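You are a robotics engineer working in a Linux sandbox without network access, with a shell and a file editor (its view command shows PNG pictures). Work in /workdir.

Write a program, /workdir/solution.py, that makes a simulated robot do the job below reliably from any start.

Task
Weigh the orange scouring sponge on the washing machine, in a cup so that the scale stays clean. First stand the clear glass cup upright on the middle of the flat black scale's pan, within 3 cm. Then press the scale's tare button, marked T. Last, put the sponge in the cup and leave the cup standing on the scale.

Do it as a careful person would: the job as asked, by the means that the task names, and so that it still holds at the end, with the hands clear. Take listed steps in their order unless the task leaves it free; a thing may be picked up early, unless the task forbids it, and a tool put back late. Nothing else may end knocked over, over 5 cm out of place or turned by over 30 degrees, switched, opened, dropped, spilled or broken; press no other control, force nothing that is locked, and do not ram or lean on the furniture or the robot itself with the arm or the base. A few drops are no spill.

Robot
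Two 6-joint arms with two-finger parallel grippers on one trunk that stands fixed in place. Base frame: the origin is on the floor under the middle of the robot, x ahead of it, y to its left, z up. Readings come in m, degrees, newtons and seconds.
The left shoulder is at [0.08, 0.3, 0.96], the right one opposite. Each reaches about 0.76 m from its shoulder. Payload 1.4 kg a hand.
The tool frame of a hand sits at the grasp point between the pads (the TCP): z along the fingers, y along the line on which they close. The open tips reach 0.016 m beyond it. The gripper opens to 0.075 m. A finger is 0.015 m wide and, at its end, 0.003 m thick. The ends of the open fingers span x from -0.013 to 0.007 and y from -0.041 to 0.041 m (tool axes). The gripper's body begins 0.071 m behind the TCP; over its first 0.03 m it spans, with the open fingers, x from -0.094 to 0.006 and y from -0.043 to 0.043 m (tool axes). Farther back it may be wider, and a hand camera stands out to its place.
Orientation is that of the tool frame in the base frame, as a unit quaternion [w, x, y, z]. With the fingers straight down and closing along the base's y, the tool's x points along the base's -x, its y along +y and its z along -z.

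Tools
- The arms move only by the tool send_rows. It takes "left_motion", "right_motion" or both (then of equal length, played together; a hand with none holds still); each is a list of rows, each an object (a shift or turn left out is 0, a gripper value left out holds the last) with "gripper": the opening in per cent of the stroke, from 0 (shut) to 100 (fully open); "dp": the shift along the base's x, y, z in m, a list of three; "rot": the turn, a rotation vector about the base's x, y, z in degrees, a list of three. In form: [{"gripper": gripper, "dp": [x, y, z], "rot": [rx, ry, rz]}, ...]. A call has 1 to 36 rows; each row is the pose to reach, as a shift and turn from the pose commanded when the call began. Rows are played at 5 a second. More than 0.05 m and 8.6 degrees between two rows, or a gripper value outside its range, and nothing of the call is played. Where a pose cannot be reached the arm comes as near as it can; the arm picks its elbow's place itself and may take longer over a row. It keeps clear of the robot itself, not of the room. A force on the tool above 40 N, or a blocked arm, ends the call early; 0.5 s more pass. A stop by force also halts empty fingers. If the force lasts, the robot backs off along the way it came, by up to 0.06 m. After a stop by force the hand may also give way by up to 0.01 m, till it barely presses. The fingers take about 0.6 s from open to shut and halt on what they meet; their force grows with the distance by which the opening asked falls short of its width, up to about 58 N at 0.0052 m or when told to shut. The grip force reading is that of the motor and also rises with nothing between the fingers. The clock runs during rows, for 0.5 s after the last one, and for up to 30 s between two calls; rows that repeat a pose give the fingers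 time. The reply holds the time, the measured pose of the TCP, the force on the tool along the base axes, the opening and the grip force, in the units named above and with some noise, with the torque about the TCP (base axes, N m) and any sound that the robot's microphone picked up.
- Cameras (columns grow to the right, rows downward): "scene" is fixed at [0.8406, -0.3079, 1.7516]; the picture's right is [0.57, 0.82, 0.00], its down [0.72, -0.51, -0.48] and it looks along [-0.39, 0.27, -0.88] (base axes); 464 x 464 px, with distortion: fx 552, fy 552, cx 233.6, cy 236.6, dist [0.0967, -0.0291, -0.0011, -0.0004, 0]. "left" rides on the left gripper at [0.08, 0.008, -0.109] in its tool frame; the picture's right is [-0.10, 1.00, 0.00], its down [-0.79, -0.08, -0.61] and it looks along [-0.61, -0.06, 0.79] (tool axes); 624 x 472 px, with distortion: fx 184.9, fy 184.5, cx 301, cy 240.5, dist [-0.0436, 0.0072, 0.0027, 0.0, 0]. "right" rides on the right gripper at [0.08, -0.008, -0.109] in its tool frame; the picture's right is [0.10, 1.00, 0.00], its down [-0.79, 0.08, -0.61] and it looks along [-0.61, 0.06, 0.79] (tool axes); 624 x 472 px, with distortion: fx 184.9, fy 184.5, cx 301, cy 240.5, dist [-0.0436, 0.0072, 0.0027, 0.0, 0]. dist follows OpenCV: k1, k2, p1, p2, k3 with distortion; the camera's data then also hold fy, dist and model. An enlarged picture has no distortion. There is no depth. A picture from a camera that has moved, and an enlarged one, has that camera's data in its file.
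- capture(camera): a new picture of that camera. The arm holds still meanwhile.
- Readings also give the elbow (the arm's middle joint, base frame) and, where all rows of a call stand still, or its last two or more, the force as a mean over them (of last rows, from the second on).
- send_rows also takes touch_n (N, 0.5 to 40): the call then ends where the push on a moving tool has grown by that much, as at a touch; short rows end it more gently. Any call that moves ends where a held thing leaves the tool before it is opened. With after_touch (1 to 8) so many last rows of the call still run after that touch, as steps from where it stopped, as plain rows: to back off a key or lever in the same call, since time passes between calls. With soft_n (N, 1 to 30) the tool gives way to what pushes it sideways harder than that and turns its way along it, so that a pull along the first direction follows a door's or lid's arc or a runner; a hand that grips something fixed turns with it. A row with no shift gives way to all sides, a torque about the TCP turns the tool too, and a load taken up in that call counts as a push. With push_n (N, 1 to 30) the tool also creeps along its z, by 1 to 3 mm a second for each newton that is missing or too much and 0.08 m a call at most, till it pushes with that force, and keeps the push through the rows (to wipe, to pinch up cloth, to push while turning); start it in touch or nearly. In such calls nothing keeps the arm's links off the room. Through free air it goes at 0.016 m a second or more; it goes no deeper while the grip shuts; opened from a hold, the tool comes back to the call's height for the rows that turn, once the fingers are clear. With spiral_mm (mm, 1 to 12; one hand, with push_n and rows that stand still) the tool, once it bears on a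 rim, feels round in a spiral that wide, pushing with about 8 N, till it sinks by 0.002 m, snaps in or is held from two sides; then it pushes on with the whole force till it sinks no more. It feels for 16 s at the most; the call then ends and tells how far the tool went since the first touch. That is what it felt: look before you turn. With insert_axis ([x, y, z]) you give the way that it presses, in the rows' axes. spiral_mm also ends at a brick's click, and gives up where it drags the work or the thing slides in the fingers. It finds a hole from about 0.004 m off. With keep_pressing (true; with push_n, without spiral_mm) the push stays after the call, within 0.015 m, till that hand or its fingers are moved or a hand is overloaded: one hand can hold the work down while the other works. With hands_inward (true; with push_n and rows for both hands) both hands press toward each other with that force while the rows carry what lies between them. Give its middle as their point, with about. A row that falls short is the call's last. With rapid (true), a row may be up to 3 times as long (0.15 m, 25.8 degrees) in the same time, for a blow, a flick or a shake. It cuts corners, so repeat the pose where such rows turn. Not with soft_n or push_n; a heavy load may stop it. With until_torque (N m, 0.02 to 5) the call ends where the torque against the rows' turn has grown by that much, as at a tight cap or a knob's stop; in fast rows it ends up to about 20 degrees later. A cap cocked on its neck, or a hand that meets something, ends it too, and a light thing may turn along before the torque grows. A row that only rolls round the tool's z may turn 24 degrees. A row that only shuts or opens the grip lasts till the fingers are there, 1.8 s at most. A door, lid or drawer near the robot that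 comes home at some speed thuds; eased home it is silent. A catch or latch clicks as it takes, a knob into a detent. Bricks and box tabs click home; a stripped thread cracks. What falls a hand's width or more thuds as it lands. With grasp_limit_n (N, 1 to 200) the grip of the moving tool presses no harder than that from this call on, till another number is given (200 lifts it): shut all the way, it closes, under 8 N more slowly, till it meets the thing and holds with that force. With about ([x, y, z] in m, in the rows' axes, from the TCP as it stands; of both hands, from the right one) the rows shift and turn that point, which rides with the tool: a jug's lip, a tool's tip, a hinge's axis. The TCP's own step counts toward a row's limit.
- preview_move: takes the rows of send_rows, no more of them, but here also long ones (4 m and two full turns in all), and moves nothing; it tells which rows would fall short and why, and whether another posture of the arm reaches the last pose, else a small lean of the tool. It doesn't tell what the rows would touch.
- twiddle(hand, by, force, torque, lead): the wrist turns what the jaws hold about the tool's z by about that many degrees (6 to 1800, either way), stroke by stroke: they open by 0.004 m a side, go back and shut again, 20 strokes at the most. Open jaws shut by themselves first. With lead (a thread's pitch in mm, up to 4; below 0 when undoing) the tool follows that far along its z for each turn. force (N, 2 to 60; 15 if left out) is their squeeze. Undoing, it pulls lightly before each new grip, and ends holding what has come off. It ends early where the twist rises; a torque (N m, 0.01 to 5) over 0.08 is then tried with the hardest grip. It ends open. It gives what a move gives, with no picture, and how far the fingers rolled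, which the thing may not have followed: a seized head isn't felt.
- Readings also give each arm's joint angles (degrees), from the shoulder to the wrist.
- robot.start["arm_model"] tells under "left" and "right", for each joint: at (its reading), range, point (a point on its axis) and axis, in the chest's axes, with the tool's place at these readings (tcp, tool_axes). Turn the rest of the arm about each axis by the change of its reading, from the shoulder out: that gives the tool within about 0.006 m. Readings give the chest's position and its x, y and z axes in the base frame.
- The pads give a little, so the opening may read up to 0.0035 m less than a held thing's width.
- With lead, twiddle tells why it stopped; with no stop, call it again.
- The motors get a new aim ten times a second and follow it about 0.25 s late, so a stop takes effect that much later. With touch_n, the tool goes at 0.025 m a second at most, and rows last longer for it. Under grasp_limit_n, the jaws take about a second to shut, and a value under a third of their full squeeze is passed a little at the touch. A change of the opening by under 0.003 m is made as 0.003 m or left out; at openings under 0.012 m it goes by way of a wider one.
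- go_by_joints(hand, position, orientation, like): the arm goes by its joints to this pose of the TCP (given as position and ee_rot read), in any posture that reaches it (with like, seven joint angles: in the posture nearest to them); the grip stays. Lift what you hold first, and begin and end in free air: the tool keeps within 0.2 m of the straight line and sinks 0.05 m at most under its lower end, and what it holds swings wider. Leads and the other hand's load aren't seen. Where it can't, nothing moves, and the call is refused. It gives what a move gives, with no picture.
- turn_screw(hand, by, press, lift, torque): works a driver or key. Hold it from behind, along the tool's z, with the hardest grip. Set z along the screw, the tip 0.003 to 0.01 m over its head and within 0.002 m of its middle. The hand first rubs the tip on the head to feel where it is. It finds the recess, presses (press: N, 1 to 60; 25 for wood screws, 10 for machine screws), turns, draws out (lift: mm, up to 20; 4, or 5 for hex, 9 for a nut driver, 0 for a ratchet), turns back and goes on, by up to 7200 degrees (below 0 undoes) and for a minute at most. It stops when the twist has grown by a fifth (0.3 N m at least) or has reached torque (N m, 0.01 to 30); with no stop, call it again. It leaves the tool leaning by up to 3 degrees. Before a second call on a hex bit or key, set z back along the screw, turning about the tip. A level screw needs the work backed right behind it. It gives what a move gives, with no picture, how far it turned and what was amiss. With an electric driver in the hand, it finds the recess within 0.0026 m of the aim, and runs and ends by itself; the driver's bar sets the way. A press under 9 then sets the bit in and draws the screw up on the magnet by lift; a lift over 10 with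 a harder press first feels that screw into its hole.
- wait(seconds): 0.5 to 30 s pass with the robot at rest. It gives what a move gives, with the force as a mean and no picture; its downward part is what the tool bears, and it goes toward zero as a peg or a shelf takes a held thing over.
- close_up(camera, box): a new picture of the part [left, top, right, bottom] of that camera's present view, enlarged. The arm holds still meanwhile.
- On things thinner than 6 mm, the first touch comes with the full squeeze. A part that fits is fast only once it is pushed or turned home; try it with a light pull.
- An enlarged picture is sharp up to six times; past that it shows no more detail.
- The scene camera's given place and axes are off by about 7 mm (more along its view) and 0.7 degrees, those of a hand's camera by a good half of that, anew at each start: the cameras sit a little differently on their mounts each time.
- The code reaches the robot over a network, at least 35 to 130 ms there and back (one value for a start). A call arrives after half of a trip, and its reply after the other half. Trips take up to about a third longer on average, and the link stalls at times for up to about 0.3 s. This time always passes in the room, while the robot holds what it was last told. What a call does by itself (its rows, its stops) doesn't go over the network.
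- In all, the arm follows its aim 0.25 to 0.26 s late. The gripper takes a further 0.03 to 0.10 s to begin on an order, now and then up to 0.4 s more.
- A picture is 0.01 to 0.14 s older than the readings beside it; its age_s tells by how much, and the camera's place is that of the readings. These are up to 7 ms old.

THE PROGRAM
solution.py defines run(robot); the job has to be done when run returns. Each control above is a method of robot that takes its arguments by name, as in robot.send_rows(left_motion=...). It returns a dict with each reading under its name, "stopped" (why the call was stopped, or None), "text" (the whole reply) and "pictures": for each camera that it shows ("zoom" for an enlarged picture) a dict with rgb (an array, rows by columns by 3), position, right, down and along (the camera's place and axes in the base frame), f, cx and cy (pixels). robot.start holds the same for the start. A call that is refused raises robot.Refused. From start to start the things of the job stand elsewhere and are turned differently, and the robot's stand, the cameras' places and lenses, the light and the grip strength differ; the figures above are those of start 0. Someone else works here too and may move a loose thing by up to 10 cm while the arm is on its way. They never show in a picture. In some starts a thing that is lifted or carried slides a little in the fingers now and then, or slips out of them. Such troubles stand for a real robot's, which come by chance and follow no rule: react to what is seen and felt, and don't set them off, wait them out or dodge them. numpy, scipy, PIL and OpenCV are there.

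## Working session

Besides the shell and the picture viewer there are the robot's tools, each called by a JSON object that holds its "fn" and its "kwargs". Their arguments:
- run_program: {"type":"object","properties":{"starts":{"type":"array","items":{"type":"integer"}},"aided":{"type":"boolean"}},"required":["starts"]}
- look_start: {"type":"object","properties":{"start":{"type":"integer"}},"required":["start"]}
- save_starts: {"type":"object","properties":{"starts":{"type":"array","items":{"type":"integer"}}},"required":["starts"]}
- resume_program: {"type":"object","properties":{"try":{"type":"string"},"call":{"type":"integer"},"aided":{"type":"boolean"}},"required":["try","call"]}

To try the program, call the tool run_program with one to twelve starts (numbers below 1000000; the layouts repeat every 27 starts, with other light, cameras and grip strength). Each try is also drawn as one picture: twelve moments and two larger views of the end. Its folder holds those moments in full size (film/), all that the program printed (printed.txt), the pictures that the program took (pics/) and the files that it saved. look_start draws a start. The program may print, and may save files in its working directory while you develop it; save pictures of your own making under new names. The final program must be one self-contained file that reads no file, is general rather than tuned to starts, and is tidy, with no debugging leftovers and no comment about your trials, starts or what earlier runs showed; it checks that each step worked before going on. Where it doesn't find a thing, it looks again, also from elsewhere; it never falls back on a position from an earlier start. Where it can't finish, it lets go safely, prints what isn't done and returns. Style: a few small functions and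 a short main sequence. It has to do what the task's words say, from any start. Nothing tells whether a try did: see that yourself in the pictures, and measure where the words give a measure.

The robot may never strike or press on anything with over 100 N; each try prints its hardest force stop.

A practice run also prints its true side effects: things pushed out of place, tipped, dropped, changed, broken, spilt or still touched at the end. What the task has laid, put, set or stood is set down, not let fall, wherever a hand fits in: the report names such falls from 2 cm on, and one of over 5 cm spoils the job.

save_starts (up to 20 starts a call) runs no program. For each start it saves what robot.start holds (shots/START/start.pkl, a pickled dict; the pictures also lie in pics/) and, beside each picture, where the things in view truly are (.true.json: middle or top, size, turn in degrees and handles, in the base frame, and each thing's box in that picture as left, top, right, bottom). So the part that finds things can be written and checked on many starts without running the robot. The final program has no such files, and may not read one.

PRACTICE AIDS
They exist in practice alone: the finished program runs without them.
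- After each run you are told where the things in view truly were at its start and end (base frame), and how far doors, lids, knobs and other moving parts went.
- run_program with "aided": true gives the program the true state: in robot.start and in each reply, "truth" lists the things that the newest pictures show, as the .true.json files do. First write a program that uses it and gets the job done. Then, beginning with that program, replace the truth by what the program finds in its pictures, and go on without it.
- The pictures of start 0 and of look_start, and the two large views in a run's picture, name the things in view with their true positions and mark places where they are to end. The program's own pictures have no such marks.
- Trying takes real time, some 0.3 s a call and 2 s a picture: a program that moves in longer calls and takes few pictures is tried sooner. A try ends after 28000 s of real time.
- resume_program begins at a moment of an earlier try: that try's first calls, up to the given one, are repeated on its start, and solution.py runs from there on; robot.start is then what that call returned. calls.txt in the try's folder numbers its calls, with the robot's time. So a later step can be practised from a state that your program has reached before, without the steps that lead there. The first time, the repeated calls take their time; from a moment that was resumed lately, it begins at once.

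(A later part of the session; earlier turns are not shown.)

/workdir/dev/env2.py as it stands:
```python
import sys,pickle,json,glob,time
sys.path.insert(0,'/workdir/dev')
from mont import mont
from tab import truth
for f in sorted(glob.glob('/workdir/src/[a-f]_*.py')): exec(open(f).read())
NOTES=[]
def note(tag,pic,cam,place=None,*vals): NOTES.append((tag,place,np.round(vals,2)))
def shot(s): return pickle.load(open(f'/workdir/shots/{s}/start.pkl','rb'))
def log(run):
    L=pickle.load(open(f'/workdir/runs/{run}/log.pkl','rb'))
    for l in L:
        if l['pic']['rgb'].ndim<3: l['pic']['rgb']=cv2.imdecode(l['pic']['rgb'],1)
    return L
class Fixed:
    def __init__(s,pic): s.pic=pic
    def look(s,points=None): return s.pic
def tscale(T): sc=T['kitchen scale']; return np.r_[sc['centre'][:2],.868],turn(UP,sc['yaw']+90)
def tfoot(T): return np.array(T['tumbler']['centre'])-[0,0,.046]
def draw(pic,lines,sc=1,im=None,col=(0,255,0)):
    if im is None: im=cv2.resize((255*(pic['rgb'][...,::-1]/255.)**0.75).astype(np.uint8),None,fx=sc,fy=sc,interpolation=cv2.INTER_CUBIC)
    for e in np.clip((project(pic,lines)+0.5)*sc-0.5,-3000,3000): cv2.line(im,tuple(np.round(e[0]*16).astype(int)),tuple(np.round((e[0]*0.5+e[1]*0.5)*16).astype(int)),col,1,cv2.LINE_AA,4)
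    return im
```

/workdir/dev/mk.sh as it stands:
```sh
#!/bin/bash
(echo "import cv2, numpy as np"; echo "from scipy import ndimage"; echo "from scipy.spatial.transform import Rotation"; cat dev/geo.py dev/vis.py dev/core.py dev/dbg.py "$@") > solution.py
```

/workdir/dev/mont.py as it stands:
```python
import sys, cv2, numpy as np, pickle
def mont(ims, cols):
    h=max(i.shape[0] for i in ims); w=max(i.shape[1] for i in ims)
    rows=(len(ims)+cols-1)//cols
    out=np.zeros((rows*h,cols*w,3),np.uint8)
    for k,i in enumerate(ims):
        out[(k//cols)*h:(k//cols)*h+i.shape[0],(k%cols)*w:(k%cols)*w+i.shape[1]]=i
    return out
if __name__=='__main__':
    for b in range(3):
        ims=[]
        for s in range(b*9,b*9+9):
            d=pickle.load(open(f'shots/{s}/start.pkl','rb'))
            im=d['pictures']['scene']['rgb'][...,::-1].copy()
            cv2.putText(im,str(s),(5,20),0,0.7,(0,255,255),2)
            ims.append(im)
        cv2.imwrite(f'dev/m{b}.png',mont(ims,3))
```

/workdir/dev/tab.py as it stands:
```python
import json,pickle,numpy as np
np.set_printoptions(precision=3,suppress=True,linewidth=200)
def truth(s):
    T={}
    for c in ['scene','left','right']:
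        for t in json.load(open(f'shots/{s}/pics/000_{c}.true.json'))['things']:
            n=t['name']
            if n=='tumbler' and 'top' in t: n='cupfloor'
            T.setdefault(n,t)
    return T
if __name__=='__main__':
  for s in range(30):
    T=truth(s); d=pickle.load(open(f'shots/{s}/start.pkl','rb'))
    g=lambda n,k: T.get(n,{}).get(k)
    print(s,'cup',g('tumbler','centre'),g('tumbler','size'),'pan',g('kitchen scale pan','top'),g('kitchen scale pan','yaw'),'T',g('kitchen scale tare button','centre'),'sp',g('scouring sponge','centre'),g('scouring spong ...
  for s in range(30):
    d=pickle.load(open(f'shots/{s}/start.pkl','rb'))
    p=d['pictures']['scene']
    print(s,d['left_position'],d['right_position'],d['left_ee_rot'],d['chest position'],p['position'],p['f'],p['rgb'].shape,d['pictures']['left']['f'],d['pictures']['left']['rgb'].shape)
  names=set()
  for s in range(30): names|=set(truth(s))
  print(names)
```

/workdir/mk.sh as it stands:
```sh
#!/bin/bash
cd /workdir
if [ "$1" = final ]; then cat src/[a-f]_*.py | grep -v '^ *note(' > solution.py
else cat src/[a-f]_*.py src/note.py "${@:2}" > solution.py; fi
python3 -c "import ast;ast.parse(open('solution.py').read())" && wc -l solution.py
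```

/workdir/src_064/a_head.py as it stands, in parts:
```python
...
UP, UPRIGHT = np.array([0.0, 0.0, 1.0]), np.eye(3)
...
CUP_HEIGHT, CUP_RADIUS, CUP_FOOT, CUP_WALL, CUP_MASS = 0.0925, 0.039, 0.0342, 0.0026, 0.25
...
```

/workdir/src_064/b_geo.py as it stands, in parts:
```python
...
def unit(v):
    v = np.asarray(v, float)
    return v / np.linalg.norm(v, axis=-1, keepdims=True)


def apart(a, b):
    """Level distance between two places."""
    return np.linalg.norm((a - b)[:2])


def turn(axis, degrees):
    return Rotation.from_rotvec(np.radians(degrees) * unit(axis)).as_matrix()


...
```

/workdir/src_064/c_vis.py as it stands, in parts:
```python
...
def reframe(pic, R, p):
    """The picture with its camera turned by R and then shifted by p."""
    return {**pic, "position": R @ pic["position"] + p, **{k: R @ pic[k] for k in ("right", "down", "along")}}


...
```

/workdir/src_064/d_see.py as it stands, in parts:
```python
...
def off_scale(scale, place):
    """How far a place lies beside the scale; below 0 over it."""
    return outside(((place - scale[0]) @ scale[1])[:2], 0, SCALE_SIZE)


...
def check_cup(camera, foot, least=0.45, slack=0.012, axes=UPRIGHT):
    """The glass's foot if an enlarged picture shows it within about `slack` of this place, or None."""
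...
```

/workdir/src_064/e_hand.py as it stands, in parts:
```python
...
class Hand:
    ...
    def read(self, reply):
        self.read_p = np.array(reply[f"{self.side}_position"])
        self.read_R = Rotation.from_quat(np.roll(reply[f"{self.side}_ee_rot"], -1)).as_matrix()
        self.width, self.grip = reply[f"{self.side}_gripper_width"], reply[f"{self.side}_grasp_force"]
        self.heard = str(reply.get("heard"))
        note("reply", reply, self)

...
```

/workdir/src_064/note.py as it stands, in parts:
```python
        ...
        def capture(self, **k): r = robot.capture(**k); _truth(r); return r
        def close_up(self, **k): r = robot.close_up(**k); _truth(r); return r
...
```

```bash
cd /workdir && cat dev/e24.py | head -30; cat > dev/res.py <<'E'


_run2 = run
def run(robot):
    robot.start["pictures"] = {s: robot.capture(camera=s)["pictures"][s] for s in ("left", "right")}
    _run2(robot)
E
bash mk.sh dbg dev/res.py
```

```text
def run(robot):
    def jaws(w, n=3, **k):
        r = robot.send_rows(right_motion=[dict(gripper=100 * w / 0.075)] * n, **k)
        print(w, k, "->", r["right_gripper_width"], r["right_grasp_force"], r["stopped"])
        return r["right_gripper_width"] > 0.0745
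    for w in (0.0745, 0.074, 0.0735):
        if jaws(w):
            return
    for w, limit in ((0.071, 8), (0.066, 8), (0.066, 10), (0.066, 13), (0.066, 18), (0.066, 25), (0.066, 35)):
        jaws(w, 3, grasp_limit_n=limit)
        if jaws(0.075):
            return
1123 solution.py
```

{"fn": "resume_program", "kwargs": {"try": "064_start321", "call": 18, "aided": true}}

```text
start 321: the program ran to its end; ended at 230 s after 143 calls; force stops 0; side effects: none; picture: runs/067_start321/film.png
truly, at the start (base frame, m): tumbler middle [0.689, -0.019, 0.896], turned -133.0 degrees; kitchen scale pan top [0.6, -0.147, 0.868], turned -135.0 degrees; kitchen scale tare button middle [0.487, -0.112, 0.869], slid to -0.0 (shut 0.0, open 0.002); scouring sponge middle [0.5, -0.255, 0.884]; tumbler top [0.689, -0.019, 0.862], turned -133.0 degrees; hand soap bottle middle [0.461, -0.359, 0.922], turned -135.0 degrees; soap basket middle [0.5, -0.257, 0.88], turned -123.0 degrees; hand soap pump middle [0.448, -0.372, 1.025], slid to -0.0 (shut 0.0, open 0.013); washing powder box middle [0.527, -0.416, 0.956], turned -135.0 degrees; kitchen scale middle [0.587, -0.134, 0.859], turned -135.0 degrees; washing machine programme dial middle [0.463, -0.031, 0.768], turned to 0.0 degrees (shut 0.0, open 300.0); rag box middle [0.693, -0.46, 0.951], turned -135.0 degrees; detergent drawer middle [0.644, 0.068, 0.767], slid to -0.0 (shut 0.0, open 0.13)
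truly, at the end (base frame, m): tumbler middle [0.611, -0.143, 0.914], turned -154.0 degrees; kitchen scale pan top [0.6, -0.147, 0.868], turned -135.0 degrees; kitchen scale tare button middle [0.487, -0.112, 0.869], slid to -0.0 (shut 0.0, open 0.002); scouring sponge middle [0.611, -0.142, 0.921]; tumbler top [0.611, -0.143, 0.88], turned -154.0 degrees; hand soap pump middle [0.448, -0.372, 1.025], slid to -0.0 (shut 0.0, open 0.013); hand soap bottle middle [0.461, -0.359, 0.922], turned -135.0 degrees; washing machine start button middle [0.288, -0.211, 0.776], slid to -0.0 (shut 0.0, open 0.004); soap basket middle [0.5, -0.257, 0.88], turned -123.0 degrees; washing powder box middle [0.527, -0.416, 0.956], turned -135.0 degrees; kitchen scale middle [0.587, -0.134, 0.859], turned -135.0 degrees; washing machine programme dial middle [0.463, -0.031, 0.768], turned to 0.0 degrees (shut 0.0, open 300.0)
truly, parts that move: kitchen scale tare button slides from 0 (shut) to 2 (open) mm: -0 at the start, -0 to 2 on the way, -0 at the end; hand soap pump slides from 0 (shut) to 13 (open) mm: -0 at the start, -0 to -0 on the way, -0 at the end; washing machine programme dial turns from 0 (shut) to 300 (open) degrees: 0 at the start, 0 to 0 on the way, 0 at the end; detergent drawer slides from 0 (shut) to 130 (open) mm: -0 at the start, -0 to -0 on the way, -0 at the end; washing machine start button slides from 0 (shut) to 4 (open) mm: -0 at the start, -0 to -0 on the way, -0 at the end; washing machine door turns from 0 (shut) to 92 (open) degrees: -0 at the start, -0 to -0 on the way, -0 at the end
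Done: the sponge is in the glass on the tared scale.
```

```bash
cd /workdir; head -42 runs/067_start321/notes.txt; diff -rq src src_064
```

```text
scale S 0.22 0.16 at 226,-190,868
scale H 0.23 0.86 at 596,-131,868
mount H 1.0 0.8 -5.29 2.19
locate H 0.74 162.0 -4.02 0.96 -2.56 0.93 -0.75 -1.77
cups S 0.65 0.41 0.38
cup S 0.62 152.0 at 742,-49,852 err 2,-9,2 tilt 0
locate H 1.0 68.0 0.16 0.44 3.61 -0.58 -0.33 -0.33
cup H 0.61 152.0 at 749,-33,853 err 9,7,3 tilt 0
cup H 0.51 152.0 at 750,-35,853 err 10,5,3 tilt 0
cup H 0.58 152.0 at 750,-35,854 err 10,5,4 tilt 0
cup H 0.45 152.0 at 750,-36,854 err 10,4,4 tilt 0
cup H 0.49 152.0 at 747,-36,855 err 7,4,5 tilt 0
cup H 0.54 152.0 at 749,-33,853 err 9,7,3 tilt 0
cup H 0.56 152.0 at 748,-33,852 err 8,7,2 tilt 0
cup H 0.55 152.0 at 748,-32,854 err 8,8,4 tilt 0
cup H 0.56 152.0 at 749,-33,853 err 9,7,3 tilt 0
drag H 59.99 71.9 911.55 717.82 -3.05 off 0,0,0 w 72 g 6.5 F [4. 1. 0.] L 44
drag H 62.98 73.3 926.49 726.02 -3.05 off 0,0,0 w 73 g 7.1 F [2. 2. 1.] L 44
drag2 H off -64,16,71 w 73 g 6.0 F [-10.  -5.  -2.] L 44
stuck H off 0,0,0 w 73 g 6.6 F [-4. -2. -2.] L 44
drag H 57.94 72.2 912.72 672.6 -3.05 off 0,0,0 w 72 g 0.1 F [-0. -1. -0.] L 44
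locate H 1.0 64.0 1.52 4.05 -3.0 -0.06 -0.16 -0.15
cup H 0.61 152.0 at 713,-9,855 err 5,5,5 tilt 0
cup H 0.57 152.0 at 716,-11,856 err 8,3,6 tilt 0
cup H 0.58 152.0 at 716,-11,856 err 8,3,6 tilt 0
rim H 66.0 off 0,4,8 w 7 g 46.0 F [-2. -2.  0.] L 23
lift H off 1,-2,-3 w 6 g 43.0 F [ 2.  1. -4.] L 313
carry H off 2,2,-3 w 6 g 42.4 F [-1. -1. -2.] L 313
locate H 0.7 70.0 -4.08 0.97 2.27 -0.38 -0.15 -0.47
cup H 0.3 152.0 at 630,-145,886 err 6,0,3 tilt 6
down H off 3,1,6 w 6 g 42.5 F [ 1.  1. -2.] L 313
down H off 4,2,4 w 6 g 41.8 F [ 0. -0. -2.] L 0
locate H 0.77 145.0 0.47 0.06 -4.71 1.07 0.5 0.45
cup H 0.62 152.0 at 619,-139,869 err 8,4,1 tilt 0
locate H 0.7 162.0 1.07 0.49 1.39 0.22 0.08 0.01
   ! 144.8 None click w 0
press H 30.0 off 2,2,0 w 0 g 11.9 F [-3. -1.  3.] L 67
locate H 0.75 133.0 -0.36 -1.63 -0.81 -0.31 -0.08 -0.15
cup H 0.64 152.0 at 620,-140,868 err 9,3,0 tilt 0
fill H 0.0 0.0 | sp -137,-77,-76 top -46 cup 611,-143,914 0
sponge S 1.68 0.86 at 504,-264,910 err 4,-9,-6
sponge H 1.91 1.0 at 511,-251,909 err 11,4,-7
```

```bash
cd /workdir && cat > solution.py <<'E'
import numpy as np
from scipy.spatial.transform import Rotation
def run(robot):
    s = robot.start
    R = Rotation.from_quat(np.roll(s["right_ee_rot"], -1)).as_matrix()
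    print(s["clock"], s["right_position"], "pitch", np.degrees(np.arccos(-R[2, 2])), s["right_gripper_width"], s["right_grasp_force"], s["right_wrist_force"], s["stopped"], s["right_joint angles"])
    robot.close_up(camera="right", box=[200, 130, 420, 296])
    robot.capture(camera="scene")
E
head -8 runs/065_start321/notes.txt; python3 - <<'E'
L=[l.split() for l in open('/workdir/runs/064_start321/calls.txt')]
t=0;out=[]
for n,T,_,k in L[40:400]:
    out.append(f"{n}:{float(T)-t:.1f}" if k=='send_rows' else ('\nC' if k=='capture' else 'z')); t=float(T)
print(' '.join(out))
E
```

```text
scale S 0.22 0.18 at 227,-190,868
scale H 0.27 0.86 at 596,-131,868
mount H 0.97 -0.84 -5.21 3.82
locate H 0.78 162.0 -5.85 2.02 -1.74 0.88 -0.76 -1.64
cups S 0.67 0.43 0.38
cup S 0.67 152.0 at 693,-24,841 err 4,-5,-9 tilt 0
locate H 0.97 75.0 0.38 -0.89 3.19 -0.29 -0.3 -0.27
cup H 0.63 152.0 at 697,-13,852 err 8,6,2 tilt 0
41:45.2 42:1.4 43:1.4 44:2.1 45:1.6 46:2.3 47:1.9 48:1.6 49:1.2 50:1.8 51:1.6 52:1.7 53:3.4 54:1.2 55:2.0 56:2.0 57:1.4 58:1.4 59:1.8 60:2.0 
C z z z 65:1.4 66:3.0 67:1.4 68:1.4 z z 71:2.4 z z 74:1.8 z z 77:1.6 78:1.4 79:1.4 80:1.4 z z 83:1.8 84:1.4 85:1.9 86:1.7 87:2.3 88:2.0 89:1.4 90:2.1 91:1.6 92:1.2 93:2.2 94:1.6 95:2.0 96:1.2 97:2.1 98:1.5 99:1.7 100:1.4 101:1.8 102:2.5 
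C z 105:1.5 106:3.4 107:1.6 z z 110:2.4 111:1.5 112:1.4 z z 115:1.8 z z 118:1.6 119:1.6 120:1.4 121:1.4 z z 124:1.8 125:2.4 126:1.8 127:1.2 128:2.2 129:1.6 130:1.2 131:1.8 132:1.6 133:1.3 134:1.2 135:2.0 136:1.6 137:1.2 138:1.4 139:1.8 140:2.6 
C z 143:1.5 144:3.4 145:1.4 146:1.3 147:1.4 z z 150:2.2 151:1.4 152:1.4 z z 155:1.8 156:1.4 157:1.4 158:1.6 z z 161:1.6 z z 164:1.6 165:1.6 166:1.6 167:1.6 168:5.2 169:1.5 170:1.6 171:4.8 172:1.6 173:1.2 174:5.2 175:2.1 176:1.2 177:1.2 178:2.0 179:2.0 180:1.4 181:1.6 182:1.8 183:1.0 
C z z z z 189:1.4 190:0.8 191:1.8 192:1.6 193:1.6 z z 196:1.8 197:1.7 198:1.4 199:1.6 z z 202:2.0 203:2.0 204:1.6 205:1.6 z z 208:1.0 209:1.4 210:1.4 211:1.4 z z 214:1.6 215:1.6 216:1.6 217:3.8 218:2.2 219:1.8 220:3.5 221:1.5 222:1.8 223:3.8 224:1.5 225:1.2 226:1.2 227:2.0 228:1.6 229:2.0 230:1.4 231:1.8 232:2.8 
C z 235:1.5 236:3.4 237:1.6 238:1.7 239:1.5 z z 242:2.2 243:1.4 244:1.4 245:1.4 z z 248:1.9 249:1.6 250:1.6 251:1.4 z z 254:1.6 255:1.4 256:1.4 257:1.4 z z 260:1.7 261:1.6 262:1.9 263:2.9 264:3.4 265:1.6 266:2.0 267:3.9 268:1.6 269:1.6 270:4.0 271:1.6 272:1.5 273:1.2 274:2.0 275:1.6 276:1.4 277:1.5 278:2.0 279:3.6 
C z 282:1.5 283:3.4 284:1.6 285:1.6 286:1.5 z z 289:2.2 290:1.6 291:1.6 292:1.6 z z 295:2.0 296:1.5 297:1.6 298:1.8 z z 301:1.9 302:1.6 303:1.8 304:1.8 z z 307:2.5 308:2.4 309:2.2 310:2.6 311:2.8 312:1.6 313:1.2 314:3.2 315:2.1 316:1.4 317:4.1 318:1.5 319:1.2 320:1.2 321:2.2 322:2.2 323:1.3 324:1.6 325:2.0 326:3.8 
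C z 329:5.1 
C z 332:4.7 z 334:2.6 335:2.8 336:2.0 337:1.6 338:1.4 339:1.4 z 341:1.7 342:1.4 343:1.4 344:1.5 345:2.4 346:1.6 347:2.6 348:5.0 349:2.8 350:1.8 351:1.6 352:1.6 z 354:3.1 355:1.7 356:1.6 357:1.6 358:2.9 359:4.6 360:2.1 361:1.6 362:1.4 363:1.6 364:1.6 z 366:3.1 367:1.5 368:1.6 369:1.6 370:2.7 371:4.4 372:2.2 373:1.6 374:1.4 375:1.6 376:1.5 z 378:3.1 379:1.6 380:1.6 381:1.8 382:2.4 383:4.6 384:2.2 385:1.6 386:1.5 387:1.6 388:1.7 z 390:3.1 391:1.5 392:1.6 393:1.8 394:2.6 395:5.0 396:2.2 397:2.4 398:6.4 399:2.4 400:3.1
```

{"fn": "resume_program", "kwargs": {"try": "064_start321", "call": 51}}

```text
start 321: the program ran to its end; ended at 62 s after 2 calls; force stops 0; side effects: tumbler is still touched; picture: runs/068_start321/film.png
truly, at the start (base frame, m): tumbler middle [0.689, -0.019, 0.896], turned -133.0 degrees; kitchen scale pan top [0.6, -0.147, 0.868], turned -135.0 degrees; kitchen scale tare button middle [0.487, -0.112, 0.869], slid to -0.0 (shut 0.0, open 0.002); scouring sponge middle [0.5, -0.255, 0.884]; tumbler top [0.689, -0.019, 0.862], turned -133.0 degrees; hand soap bottle middle [0.461, -0.359, 0.922], turned -135.0 degrees; soap basket middle [0.5, -0.257, 0.88], turned -123.0 degrees; hand soap pump middle [0.448, -0.372, 1.025], slid to -0.0 (shut 0.0, open 0.013); washing powder box middle [0.527, -0.416, 0.956], turned -135.0 degrees; kitchen scale middle [0.587, -0.134, 0.859], turned -135.0 degrees; washing machine programme dial middle [0.463, -0.031, 0.768], turned to 0.0 degrees (shut 0.0, open 300.0); rag box middle [0.693, -0.46, 0.951], turned -135.0 degrees; detergent drawer middle [0.644, 0.068, 0.767], slid to -0.0 (shut 0.0, open 0.13)
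truly, at the end (base frame, m): tumbler middle [0.758, -0.037, 0.896], turned -135.0 degrees; kitchen scale pan top [0.6, -0.147, 0.868], turned -135.0 degrees; kitchen scale tare button middle [0.487, -0.112, 0.869], slid to -0.0 (shut 0.0, open 0.002); scouring sponge middle [0.5, -0.255, 0.884]; tumbler top [0.758, -0.037, 0.862], turned -135.0 degrees; kitchen scale middle [0.587, -0.134, 0.859], turned -135.0 degrees; detergent drawer middle [0.644, 0.068, 0.767], slid to -0.0 (shut 0.0, open 0.13); washing machine programme dial middle [0.463, -0.031, 0.768], turned to 0.0 degrees (shut 0.0, open 300.0); soap basket middle [0.5, -0.257, 0.88], turned -123.0 degrees; hand soap bottle middle [0.461, -0.359, 0.922], turned -135.0 degrees; rag box middle [0.693, -0.46, 0.951], turned -135.0 degrees; washing powder box middle [0.527, -0.416, 0.956], turned -135.0 degrees; hand soap pump middle [0.448, -0.372, 1.025], slid to -0.0 (shut 0.0, open 0.013)
truly, parts that move: kitchen scale tare button slides from 0 (shut) to 2 (open) mm: -0 at the start, -0 to -0 on the way, -0 at the end; hand soap pump slides from 0 (shut) to 13 (open) mm: -0 at the start, -0 to -0 on the way, -0 at the end; washing machine programme dial turns from 0 (shut) to 300 (open) degrees: 0 at the start, 0 to 0 on the way, 0 at the end; detergent drawer slides from 0 (shut) to 130 (open) mm: -0 at the start, -0 to -0 on the way, -0 at the end
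62.1 [0.7312, -0.0421, 0.9336] pitch 64.25587922063161 0.0726 3.1 [-1.2, -0.3, 0.5] None [21.1, 73.1, 0.0, 21.4, 21.3, 90.6, 1.7]
```

```bash
cd /workdir && cp final_064.py solution.py; cat > dev/t41.py <<'E'
import glob,sys,numpy as np
pat=sys.argv[1:] or ['03[4-7]','04[1-5]','05[0-2]','06[157]']
for p in pat:
  for f in sorted(glob.glob(f'/workdir/runs/{p}_start*/notes.txt')):
    L=[l.split() for l in open(f)]
    true=None; cur=None; out=[]
    for i,w in enumerate(L):
        if w[0]=='cup' and 'err' in w and w[1]=='H':
            at=np.array(w[w.index('at')+1].split(','),float); e=np.array(w[w.index('err')+1].split(','),float); true=at-e
            r=np.hypot(true[0]-60,true[1]+300)
            if cur is not None and cur['loc']:
                if cur['f']: out.append(f"r{cur['r']:.0f} "+' '.join(cur['f'])+f" => {r-cur['r']:+.0f}")
                cur=None
            if cur is None: last=r
        if w[0]=='drag':
            if cur is None: cur=dict(r=last,f=[],loc=False,done=False)
            g=w[w.index('g')+1]
            if not cur['done'] and float(w[4])<955: cur['f'].append(f"(p{float(w[2]):.0f} z{float(w[4]):.0f} R{float(w[5]):.0f} w{w[3]} g{g})")
        if w[0]=='drag2' and cur: cur['done']=True; cur['f'].append('PULL')
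        if w[0]=='locate' and cur: cur['loc']=True
    s=int(f.split('start')[1].split('/')[0])
    if out and s%27!=10:
        for o in out: print(f.split('/')[-2],s%27,o)
E
python3 dev/t41.py
```

```text
Traceback (most recent call last):
  File "/workdir/dev/t41.py", line 18, in <module>
    if not cur['done'] and float(w[4])<955: cur['f'].append(f"(p{float(w[2]):.0f} z{float(w[4]):.0f} R{float(w[5]):.0f} w{w[3]} g{g})")
                           ~~~~~^^^^^^
ValueError: could not convert string to float: 'off'
```

```bash
cd /workdir && sed -i "s/if w\[0\]=='drag':/if w[0]=='drag' and w[7]=='off':/" dev/t41.py && python3 dev/t41.py 2>&1 | tail -60
```

```text
044_start44 17 r769 (p74 z934 R716 w74.6 g5.6) PULL => -62
044_start44 17 r717 (p55 z924 R625 w70.6 g0.1) => +0
044_start44 17 r717 (p60 z919 R676 w73.6 g3.2) PULL => -37
044_start45 18 r775 (p77 z940 R746 w72.1 g0.1) (p77 z933 R747 w72.8 g6.5) PULL => -9
044_start45 18 r767 (p76 z938 R756 w74.5 g4.9) PULL => -68
044_start53 26 r766 (p74 z931 R745 w74.1 g6.1) PULL => -53
044_start54 0 r751 (p58 z940 R657 w72.0 g0.1) => +0
044_start54 0 r751 (p57 z933 R652 w72.0 g0.1) => +0
044_start54 0 r751 (p69 z923 R696 w72.9 g5.6) PULL => +7
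044_start54 0 r758 (p72 z927 R704 w74.7 g5.2) PULL => -55
044_start54 0 r703 (p56 z935 R610 w72.0 g0.0) => +0
044_start54 0 r703 (p60 z919 R661 w74.7 g6.6) PULL => -17
051_start214 25 r723 (p55 z928 R651 w72.0 g0.0) => +0
051_start214 25 r723 (p60 z921 R695 w72.4 g5.9) PULL => -40
051_start215 26 r766 (p71 z926 R748 w74.9 g5.6) PULL => -55
051_start216 0 r751 (p56 z939 R678 w72.0 g0.2) => +0
051_start216 0 r751 (p57 z938 R680 w72.0 g0.1) => +0
051_start216 0 r751 (p55 z926 R674 w72.0 g0.1) => +0
051_start216 0 r751 (p67 z919 R726 w74.5 g4.0) PULL => -53
051_start221 5 r712 (p60 z919 R697 w74.1 g6.3) PULL => -40
052_start217 1 r1008 (p73 z929 R717 w71.8 g0.1) (p76 z937 R723 w73.2 g5.7) PULL => -61
065_start314 17 r769 (p74 z931 R759 w74.9 g5.1) PULL => -64
067_start321 24 r728 (p60 z912 R718 w71.9 g6.5) (p63 z926 R726 w73.3 g7.1) PULL => -20
```

```bash
cd /workdir && cat > dev/t42.py <<'E'
exec(open('/workdir/dev/env2.py').read())
import os
from PIL import Image
run=sys.argv[1]
def load(f):
    j=json.load(open(f[:-4]+'.json')); pic={k:(np.array(v) if isinstance(v,list) else v) for k,v in j.items()}
    pic['rgb']=np.array(Image.open(f).convert('RGB')); return pic
scale=(np.array([.596,-.131,.868]),turn(UP,-46))
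for i in sys.argv[2].split(','):
    pic=load(glob.glob(f'/workdir/runs/{run}/pics/{int(i):03d}_zoom.png')[0])
    # guess: centre of picture
    ray=unit(pic['along']+pic['right']*(312-pic['cx'])/pic['f']+pic['down']*(236-pic['cy'])/pic['f'])
    best=(0,)
    for d in (0.15,0.18,0.21,0.24,0.27):
        NOTES.clear(); f=check_cup(Fixed(pic),pic['position']+d*ray-CUP_HEIGHT/2*UP,0,0.015)
        if NOTES[-1][2][0]>best[0]: best=(NOTES[-1][2][0],f)
    f=best[1]; c=pic['position']
    # tilt scan
    sc=[]
    side=unit(np.cross(UP,f-c))
    for t in range(-6,7,2):
        R=turn(side,t); p2=reframe(pic,R,c-R@c); g=c+R@(f-c)
        NOTES.clear(); g=check_cup(Fixed(p2),g,0,0.006); sc.append((NOTES[-1][2][0],round(1000*(c[2]-g[2]))))
    print(i,'cam',np.round(c*1000),'off_scale',round(1000*off_scale(scale,c)),'cup',np.round(f*1000),best[0],'r',round(1000*apart(f,np.array([.06,-.3,0]))),'cam over foot',round(1000*(c[2]-f[2])),' '.join(f'{a:.2f}/{b}' for a,b in sc))
E
timeout 570 python3 dev/t42.py 064_start321 25,46,76,97,124,146,168,191,246,270,296,321,347,371; grep -B1 -A12 "^locate" runs/051_start216/notes.txt | sed -n 8,45p
```

```text
25 cam [ 479. -127. 1055.] off_scale -4 cup [715. -46. 870.] 0.29 r 702 cam over foot 185 0.29/161 0.31/170 0.33/179 0.35/187 0.33/194 0.33/201 0.29/208
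46 cam [ 582. -103.  908.] off_scale -75 cup [746. -42. 858.] 0.5 r 733 cam over foot 50 0.37/33 0.42/38 0.45/44 0.51/50 0.55/56 0.55/62 0.49/68
76 cam [ 483. -131. 1052.] off_scale -3 cup [706. -66. 881.] 0.23 r 687 cam over foot 171 0.21/148 0.24/157 0.23/166 0.23/171 0.19/175 0.16/191 0.17/197
97 cam [606. -95. 908.] off_scale -53 cup [764. -34. 860.] 0.49 r 753 cam over foot 49 0.37/25 0.40/38 0.45/43 0.50/49 0.53/55 0.52/61 0.49/66
124 cam [ 480. -150. 1062.] off_scale 12 cup [719. -66. 884.] 0.18 r 700 cam over foot 178 0.18/153 0.23/162 0.22/171 0.18/179 0.18/183 0.19/189 0.16/194
146 cam [625. -88. 888.] off_scale -34 cup [782. -28. 860.] 0.47 r 771 cam over foot 28 0.40/13 0.41/18 0.43/18 0.48/28 0.51/33 0.51/40 0.44/45
168 cam [ 485. -147. 1057.] off_scale 6 cup [711. -75. 894.] 0.22 r 689 cam over foot 163 0.22/141 0.24/150 0.25/158 0.22/166 0.18/172 0.15/182 0.15/178
191 cam [638. -86. 891.] off_scale -24 cup [821. -21. 866.] 0.45 r 810 cam over foot 24 0.39/6 0.40/13 0.42/18 0.46/24 0.45/31 0.40/42 0.39/48
246 cam [642. -83. 890.] off_scale -19 cup [821. -22. 866.] 0.49 r 810 cam over foot 24 0.39/7 0.41/12 0.45/18 0.50/24 0.46/31 0.46/41 0.47/48
270 cam [ 482. -147. 1044.] off_scale 8 cup [715. -74. 888.] 0.22 r 693 cam over foot 156 0.21/133 0.25/140 0.24/150 0.22/157 0.21/164 0.18/173 0.14/182
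296 cam [639. -81. 891.] off_scale -19 cup [818. -18. 868.] 0.48 r 808 cam over foot 23 0.40/6 0.41/12 0.43/18 0.48/23 0.47/30 0.52/41 0.48/47
321 cam [ 485. -144. 1033.] off_scale 4 cup [720. -70. 884.] 0.2 r 699 cam over foot 149 0.19/123 0.24/134 0.24/141 0.22/148 0.19/156 0.18/165 0.18/175
347 cam [649. -80. 891.] off_scale -11 cup [806. -25. 858.] 0.42 r 795 cam over foot 33 0.40/10 0.41/15 0.44/20 0.45/32 0.50/38 0.49/43 0.45/49
371 cam [ 480. -150. 1030.] off_scale 12 cup [716. -74. 884.] 0.21 r 694 cam over foot 146 0.18/122 0.23/131 0.25/139 0.21/146 0.20/153 0.18/161 0.18/173
cup H 0.46 152.0 at 760,-43,854 err -8,6,4 tilt 0
drag H 55.5 72.0 971.62 662.26 -0.02 off 0,0,0 w 72 g 0.0 F [ 1. -0.  0.] L 52
locate H 0.99 72.0 0.31 -1.46 -0.13 -0.06 -0.12 -0.18
cup H 0.54 152.0 at 761,-42,854 err -7,7,4 tilt 0
cup H 0.44 152.0 at 763,-39,853 err -5,10,3 tilt 0
cup H 0.45 152.0 at 761,-41,854 err -7,8,4 tilt 0
drag H 55.88 72.0 972.46 662.46 0.34 off 0,0,0 w 72 g 0.1 F [-4. -1. -2.] L 52
locate H 0.99 72.0 -0.29 0.05 0.18 -0.03 0.03 -0.0
cup H 0.54 152.0 at 761,-43,855 err -7,6,5 tilt 0
cup H 0.43 152.0 at 763,-39,854 err -5,10,4 tilt 0
cup H 0.49 152.0 at 763,-40,854 err -5,9,4 tilt 0
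cup H 0.34 152.0 at 763,-47,857 err -5,2,7 tilt 0
drag H 56.37 72.0 939.08 678.15 1.92 off 0,0,0 w 72 g 0.2 F [-0.  0.  1.] L 26
locate H 0.96 76.0 -1.68 -3.04 1.75 0.06 0.01 0.06
cup H 0.55 152.0 at 760,-42,855 err -8,7,5 tilt 0
cup H 0.42 152.0 at 759,-41,854 err -9,8,4 tilt 0
cup H 0.47 152.0 at 762,-40,854 err -6,9,4 tilt 0
cup H 0.35 152.0 at 764,-43,856 err -4,6,6 tilt 0
cup H 0.39 152.0 at 760,-41,856 err -8,8,6 tilt 0
drag H 57.49 72.0 938.41 680.08 1.6 off 0,0,0 w 72 g 0.1 F [-6. -2. -1.] L 64
locate H 1.0 69.0 -1.65 -2.63 1.39 -0.04 -0.04 -0.04
cup H 0.56 152.0 at 762,-41,854 err -6,8,4 tilt 0
cup H 0.43 152.0 at 763,-38,853 err -5,11,3 tilt 0
cup H 0.45 152.0 at 758,-40,854 err -10,9,4 tilt 0
drag H 55.48 72.0 975.3 662.01 0.27 off 0,0,0 w 72 g 0.1 F [4. 2. 2.] L 8
locate H 0.99 72.0 -0.01 0.05 0.03 -0.02 0.02 -0.0
cup H 0.54 152.0 at 761,-41,854 err -7,8,4 tilt 0
cup H 0.42 152.0 at 762,-38,854 err -6,11,4 tilt 0
cup H 0.47 152.0 at 760,-40,854 err -8,9,4 tilt 0
cup H 0.36 152.0 at 764,-43,855 err -4,6,5 tilt 0
cup H 0.39 152.0 at 764,-43,855 err -4,6,5 tilt 0
drag H 54.98 72.0 925.66 673.73 0.65 off 0,0,0 w 72 g 0.1 F [-2. -1. -1.] L -9
locate H 0.95 82.0 1.03 -2.05 1.0 0.06 -0.01 -0.04
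cup H 0.53 152.0 at 762,-41,854 err -6,8,4 tilt 0
cup H 0.43 152.0 at 761,-39,852 err -7,10,2 tilt 0
cup H 0.48 152.0 at 761,-39,853 err -7,10,3 tilt 0
cup H 0.36 152.0 at 766,-42,855 err -2,7,5 tilt 0
cup H 0.4 152.0 at 766,-42,855 err -2,7,5 tilt 0
```

```bash
cd /workdir; sed -i 's/if out and s%27!=10:/if out:/' dev/t41.py; python3 dev/t41.py 061 | cut -c5-200; grep -h -B1 "^stroke" runs/061_start*/notes.txt | grep -v '^--' | cut -c1-70 | head -50; sed -n 112,123p src/f_task.py; sed -n 200,232p src/f_task.py
```

```text
start10 10 r776 (p77 z933 R734 w71.4 g2.1) (p77 z941 R735 w72.2 g0.0) (p79 z949 R738 w69.0 g0.1) (p75 z940 R722 w72.2 g0.0) => +2
start10 10 r779 (p75 z930 R732 w72.2 g0.1) (p76 z934 R734 w69.0 g0.0) (p77 z934 R736 w69.4 g3.9) (p72 z918 R718 w70.6 g0.1) => +4
start10 10 r782 (p76 z934 R734 w70.6 g0.1) (p77 z941 R735 w71.8 g0.1) (p77 z937 R737 w70.6 g0.0) (p72 z923 R719 w70.6 g0.1) => +0
start10 10 r752 (p70 z924 R730 w74.5 g6.1) PULL => -70
start118 10 r776 (p76 z937 R730 w69.2 g0.5) (p77 z940 R731 w72.0 g0.0) (p78 z940 R733 w72.0 g0.0) (p72 z926 R715 w72.0 g0.1) => +10
start118 10 r761 (p74 z930 R731 w74.5 g6.9) PULL => -65
start145 10 r776 (p60 z940 R683 w72.0 g0.1) => +0
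start145 10 r776 (p76 z937 R735 w71.1 g0.9) (p78 z950 R738 w72.0 g0.0) (p78 z943 R738 w69.1 g0.0) (p73 z929 R722 w72.0 g0.0) => +9
start145 10 r786 (p61 z945 R685 w72.0 g0.0) => +0
start145 10 r758 (p72 z925 R724 w74.2 g7.1) PULL => -67
start37 10 r776 (p76 z934 R726 w71.3 g0.8) (p77 z944 R728 w72.0 g0.0) (p77 z936 R729 w69.1 g0.0) (p73 z929 R714 w72.0 g0.0) => +9
start37 10 r786 (p76 z938 R725 w72.0 g0.1) (p77 z936 R727 w72.0 g0.0) (p78 z939 R728 w72.0 g0.1) (p72 z924 R710 w70.9 g0.1) => +0
start37 10 r786 (p76 z935 R726 w70.9 g0.4) (p77 z936 R727 w72.0 g0.3) (p79 z948 R729 w69.1 g0.2) (p73 z931 R712 w72.0 g0.0) => +1
start37 10 r768 (p77 z938 R743 w74.0 g7.1) PULL => -64
start64 10 r776 (p76 z935 R724 w71.6 g3.3) (p77 z936 R726 w72.0 g0.1) (p77 z941 R726 w72.0 g0.0) (p73 z932 R711 w71.0 g0.0) => +6
start64 10 r782 (p76 z937 R723 w71.0 g0.1) (p77 z936 R725 w71.0 g0.1) (p77 z937 R726 w71.0 g0.0) (p72 z921 R707 w72.0 g0.1) => +0
start64 10 r782 (p76 z934 R726 w71.0 g0.0) (p77 z942 R727 w71.0 g0.0) (p77 z937 R728 w71.0 g0.0) (p73 z925 R712 w71.0 g0.1) => +1
start64 10 r756 (p70 z923 R721 w72.4 g2.8) PULL => -65
start91 10 r776 (p76 z936 R736 w69.4 g0.5) (p80 z949 R742 w72.0 g0.0) (p79 z949 R741 w72.0 g0.0) (p74 z937 R724 w71.0 g0.1) => +5
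start91 10 r781 (p76 z934 R738 w71.0 g0.0) (p77 z936 R739 w71.0 g0.1) (p77 z937 R740 w72.0 g0.0) (p72 z921 R724 w72.0 g0.0) => +5
start91 10 r756 (p72 z926 R738 w73.3 g7.6) PULL => +123732
cup H 0.51 152.0 at 570,289,855 err -14,8,5 tilt 0
stroke H 789.44 off -26,-86,107 w 19 g 7.1 F [5. 5. 1.] L -35
cup H 0.51 152.0 at 551,304,856 err -11,9,6 tilt 0
stroke H 787.93 off -24,-85,117 w 19 g 6.8 F [-1. -2. -0.] L 30
cup H 0.52 152.0 at 524,314,855 err -11,9,5 tilt 0
stroke H 778.39 off -20,-87,107 w 19 g 7.2 F [ 1.  0. -0.] L -13
cup H 0.5 152.0 at 493,325,856 err -12,11,6 tilt 0
stroke H 767.47 off -16,-86,112 w 19 g 6.6 F [-4. -4. -0.] L 1
cup H 0.47 152.0 at 584,275,855 err -6,-6,5 tilt 0
stroke H 796.15 off -26,-84,118 w 19 g 6.7 F [-3. -3.  0.] L 38
cup H 0.47 152.0 at 556,284,858 err -8,-12,8 tilt 0
stroke H 783.87 off -22,-85,114 w 19 g 6.4 F [-3. -4. -1.] L 39
cup H 0.45 152.0 at 530,294,857 err -8,-13,7 tilt 0
stroke H 774.79 off -20,-85,118 w 19 g 6.9 F [4. 5. 2.] L 54
cup H 0.42 152.0 at 581,276,854 err -8,-5,4 tilt 0
stroke H 794.93 off -27,-83,119 w 19 g 7.1 F [ 2.  0. -1.] L 34
cup H 0.42 152.0 at 557,287,854 err -10,-8,4 tilt 0
stroke H 786.41 off -22,-86,119 w 19 g 7.6 F [ 1.  1. -1.] L 83
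cup H 0.45 152.0 at 532,294,855 err -9,-11,5 tilt 0
stroke H 775.04 off -19,-87,112 w 19 g 7.3 F [2. 1. 1.] L 7
cup H 0.42 152.0 at 513,307,854 err -8,-7,4 tilt 0
stroke H 773.77 off -19,-88,114 w 19 g 7.6 F [-4. -3. -1.] L 37
cup H 0.48 152.0 at 577,276,856 err -11,-7,6 tilt 0
stroke H 791.44 off -24,-85,114 w 19 g 7.5 F [7. 6. 1.] L 20
cup H 0.45 152.0 at 556,286,856 err -11,-11,6 tilt 0
stroke H 784.35 off -23,-86,110 w 19 g 7.8 F [4. 4. 1.] L 2
cup H 0.43 152.0 at 540,296,857 err -10,-10,7 tilt 0
stroke H 781.54 off -21,-87,111 w 19 g 8.0 F [-5. -4. -0.] L 23
cup H 0.45 152.0 at 525,318,854 err -7,1,4 tilt 0
stroke H 788.58 off -19,-85,120 w 19 g 7.9 F [6. 5. 0.] L 51
cup H 0.46 152.0 at 577,276,855 err -8,-5,5 tilt 0
stroke H 794.23 off -26,-84,119 w 19 g 7.0 F [7. 6. 1.] L 61
cup H 0.46 152.0 at 552,287,855 err -7,-8,5 tilt 0
stroke H 785.17 off -23,-86,115 w 19 g 7.2 F [4. 4. 0.] L 46
cup H 0.47 152.0 at 524,294,857 err -9,-10,7 tilt 0
stroke H 773.16 off -20,-86,115 w 19 g 7.0 F [2. 2. 0.] L 22
cup H 0.45 152.0 at 504,308,855 err -7,-7,5 tilt 0
stroke H 771.23 off -17,-86,110 w 19 g 7.1 F [1. 1. 0.] L -19
cup H 0.51 152.0 at 585,288,855 err -5,7,5 tilt 0
stroke H 795.48 off -25,-85,117 w 19 g 6.7 F [1. 0. 0.] L 37
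cup H 0.49 152.0 at 563,301,855 err -3,6,5 tilt 0
stroke H 790.22 off -23,-86,117 w 19 g 7.2 F [ 4.  6. -0.] L 34
cup H 0.51 152.0 at 537,314,856 err -4,7,6 tilt 0
stroke H 783.63 off -18,-86,121 w 19 g 6.7 F [-7. -6. -1.] L 76
cup H 0.51 152.0 at 507,321,855 err -4,7,5 tilt 0
stroke H 770.27 off -17,-87,118 w 19 g 7.0 F [3. 3. 1.] L 15
    return pinch_pose(foot + ahead(heading, 0, -CUP_RADIUS, CUP_HEIGHT), heading, pitch, 0.021)


def steer_by_cup(hand, cup, least=0.37, slack=0.024, axes=UPRIGHT):
    """From close by, corrects the hand's place by the glass. False if that is no longer there."""
    seen = check_cup(hand, cup, least - 0.05, slack, axes)
    seen = None if seen is None else check_cup(hand, seen, least, 0.006, axes)
    if seen is None or apart(seen, cup) > 0.036:
        return False
    hand.shift += cup - seen
    return True

def stroke_nearer(hand, scale, cup):
    """Strokes a glass that the fingers cannot hold toward the robot with the side of the sponge, then puts that back."""
    def pose(back, aside, up=0.0):
        heading = hand.bearing(cup)
        return np.r_[cup[:2], TOP + 0.099] + ahead(heading, -back, side * aside, up), tool_axes(heading, 74)

    def stroked(side):
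        return cup + ahead(hand.bearing(cup), -0.008, -0.03 * side)
    side = max((-1, 1), key=lambda side: off_scale(scale, stroked(side)))
    if take_sponge(hand, seek_sponge(hand, scale, None), short=0.02):
        hand.move(*pose(0.13, 0.07, 0.07), step=0.015)
        for _ in range(4):
            hand.settle(*pose(0.075, 0.075, 0.03), step=0.012, within=0.003)
            seen = check_cup(hand, cup, 0.35, 0.024)
            if seen is None or hand.grip < 3 or hand.stretch(seen) < 0.765:
                break
            cup = seen
            hand.settle(*pose(0.034, 0.07), step=0.008)
            hand.move(*pose(0.034, 0.045), step=0.004)
            hand.move(*pose(0.074, 0.02), step=0.003)
            hand.move(*pose(0.08, 0.04, 0.02), step=0.008)
            note("stroke", None, hand, cup, 1000 * hand.stretch(cup))
            cup = stroked(side)
        hand.move(*pose(0.13, 0.07, 0.07), step=0.015)
        put_back(hand)
    return cup


def nudge_cup(hand, scale, foot, axes):
    """Pushes a leaning glass off the scale's edge, by the raised side of its foot so that it does not topple.

    The hand leans away from the glass and keeps over the scale. Returns where the glass should be now."""
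    out, tilt = unit(axes[:, 2] * [1, 1, 0]), np.arccos(axes[2, 2])
```

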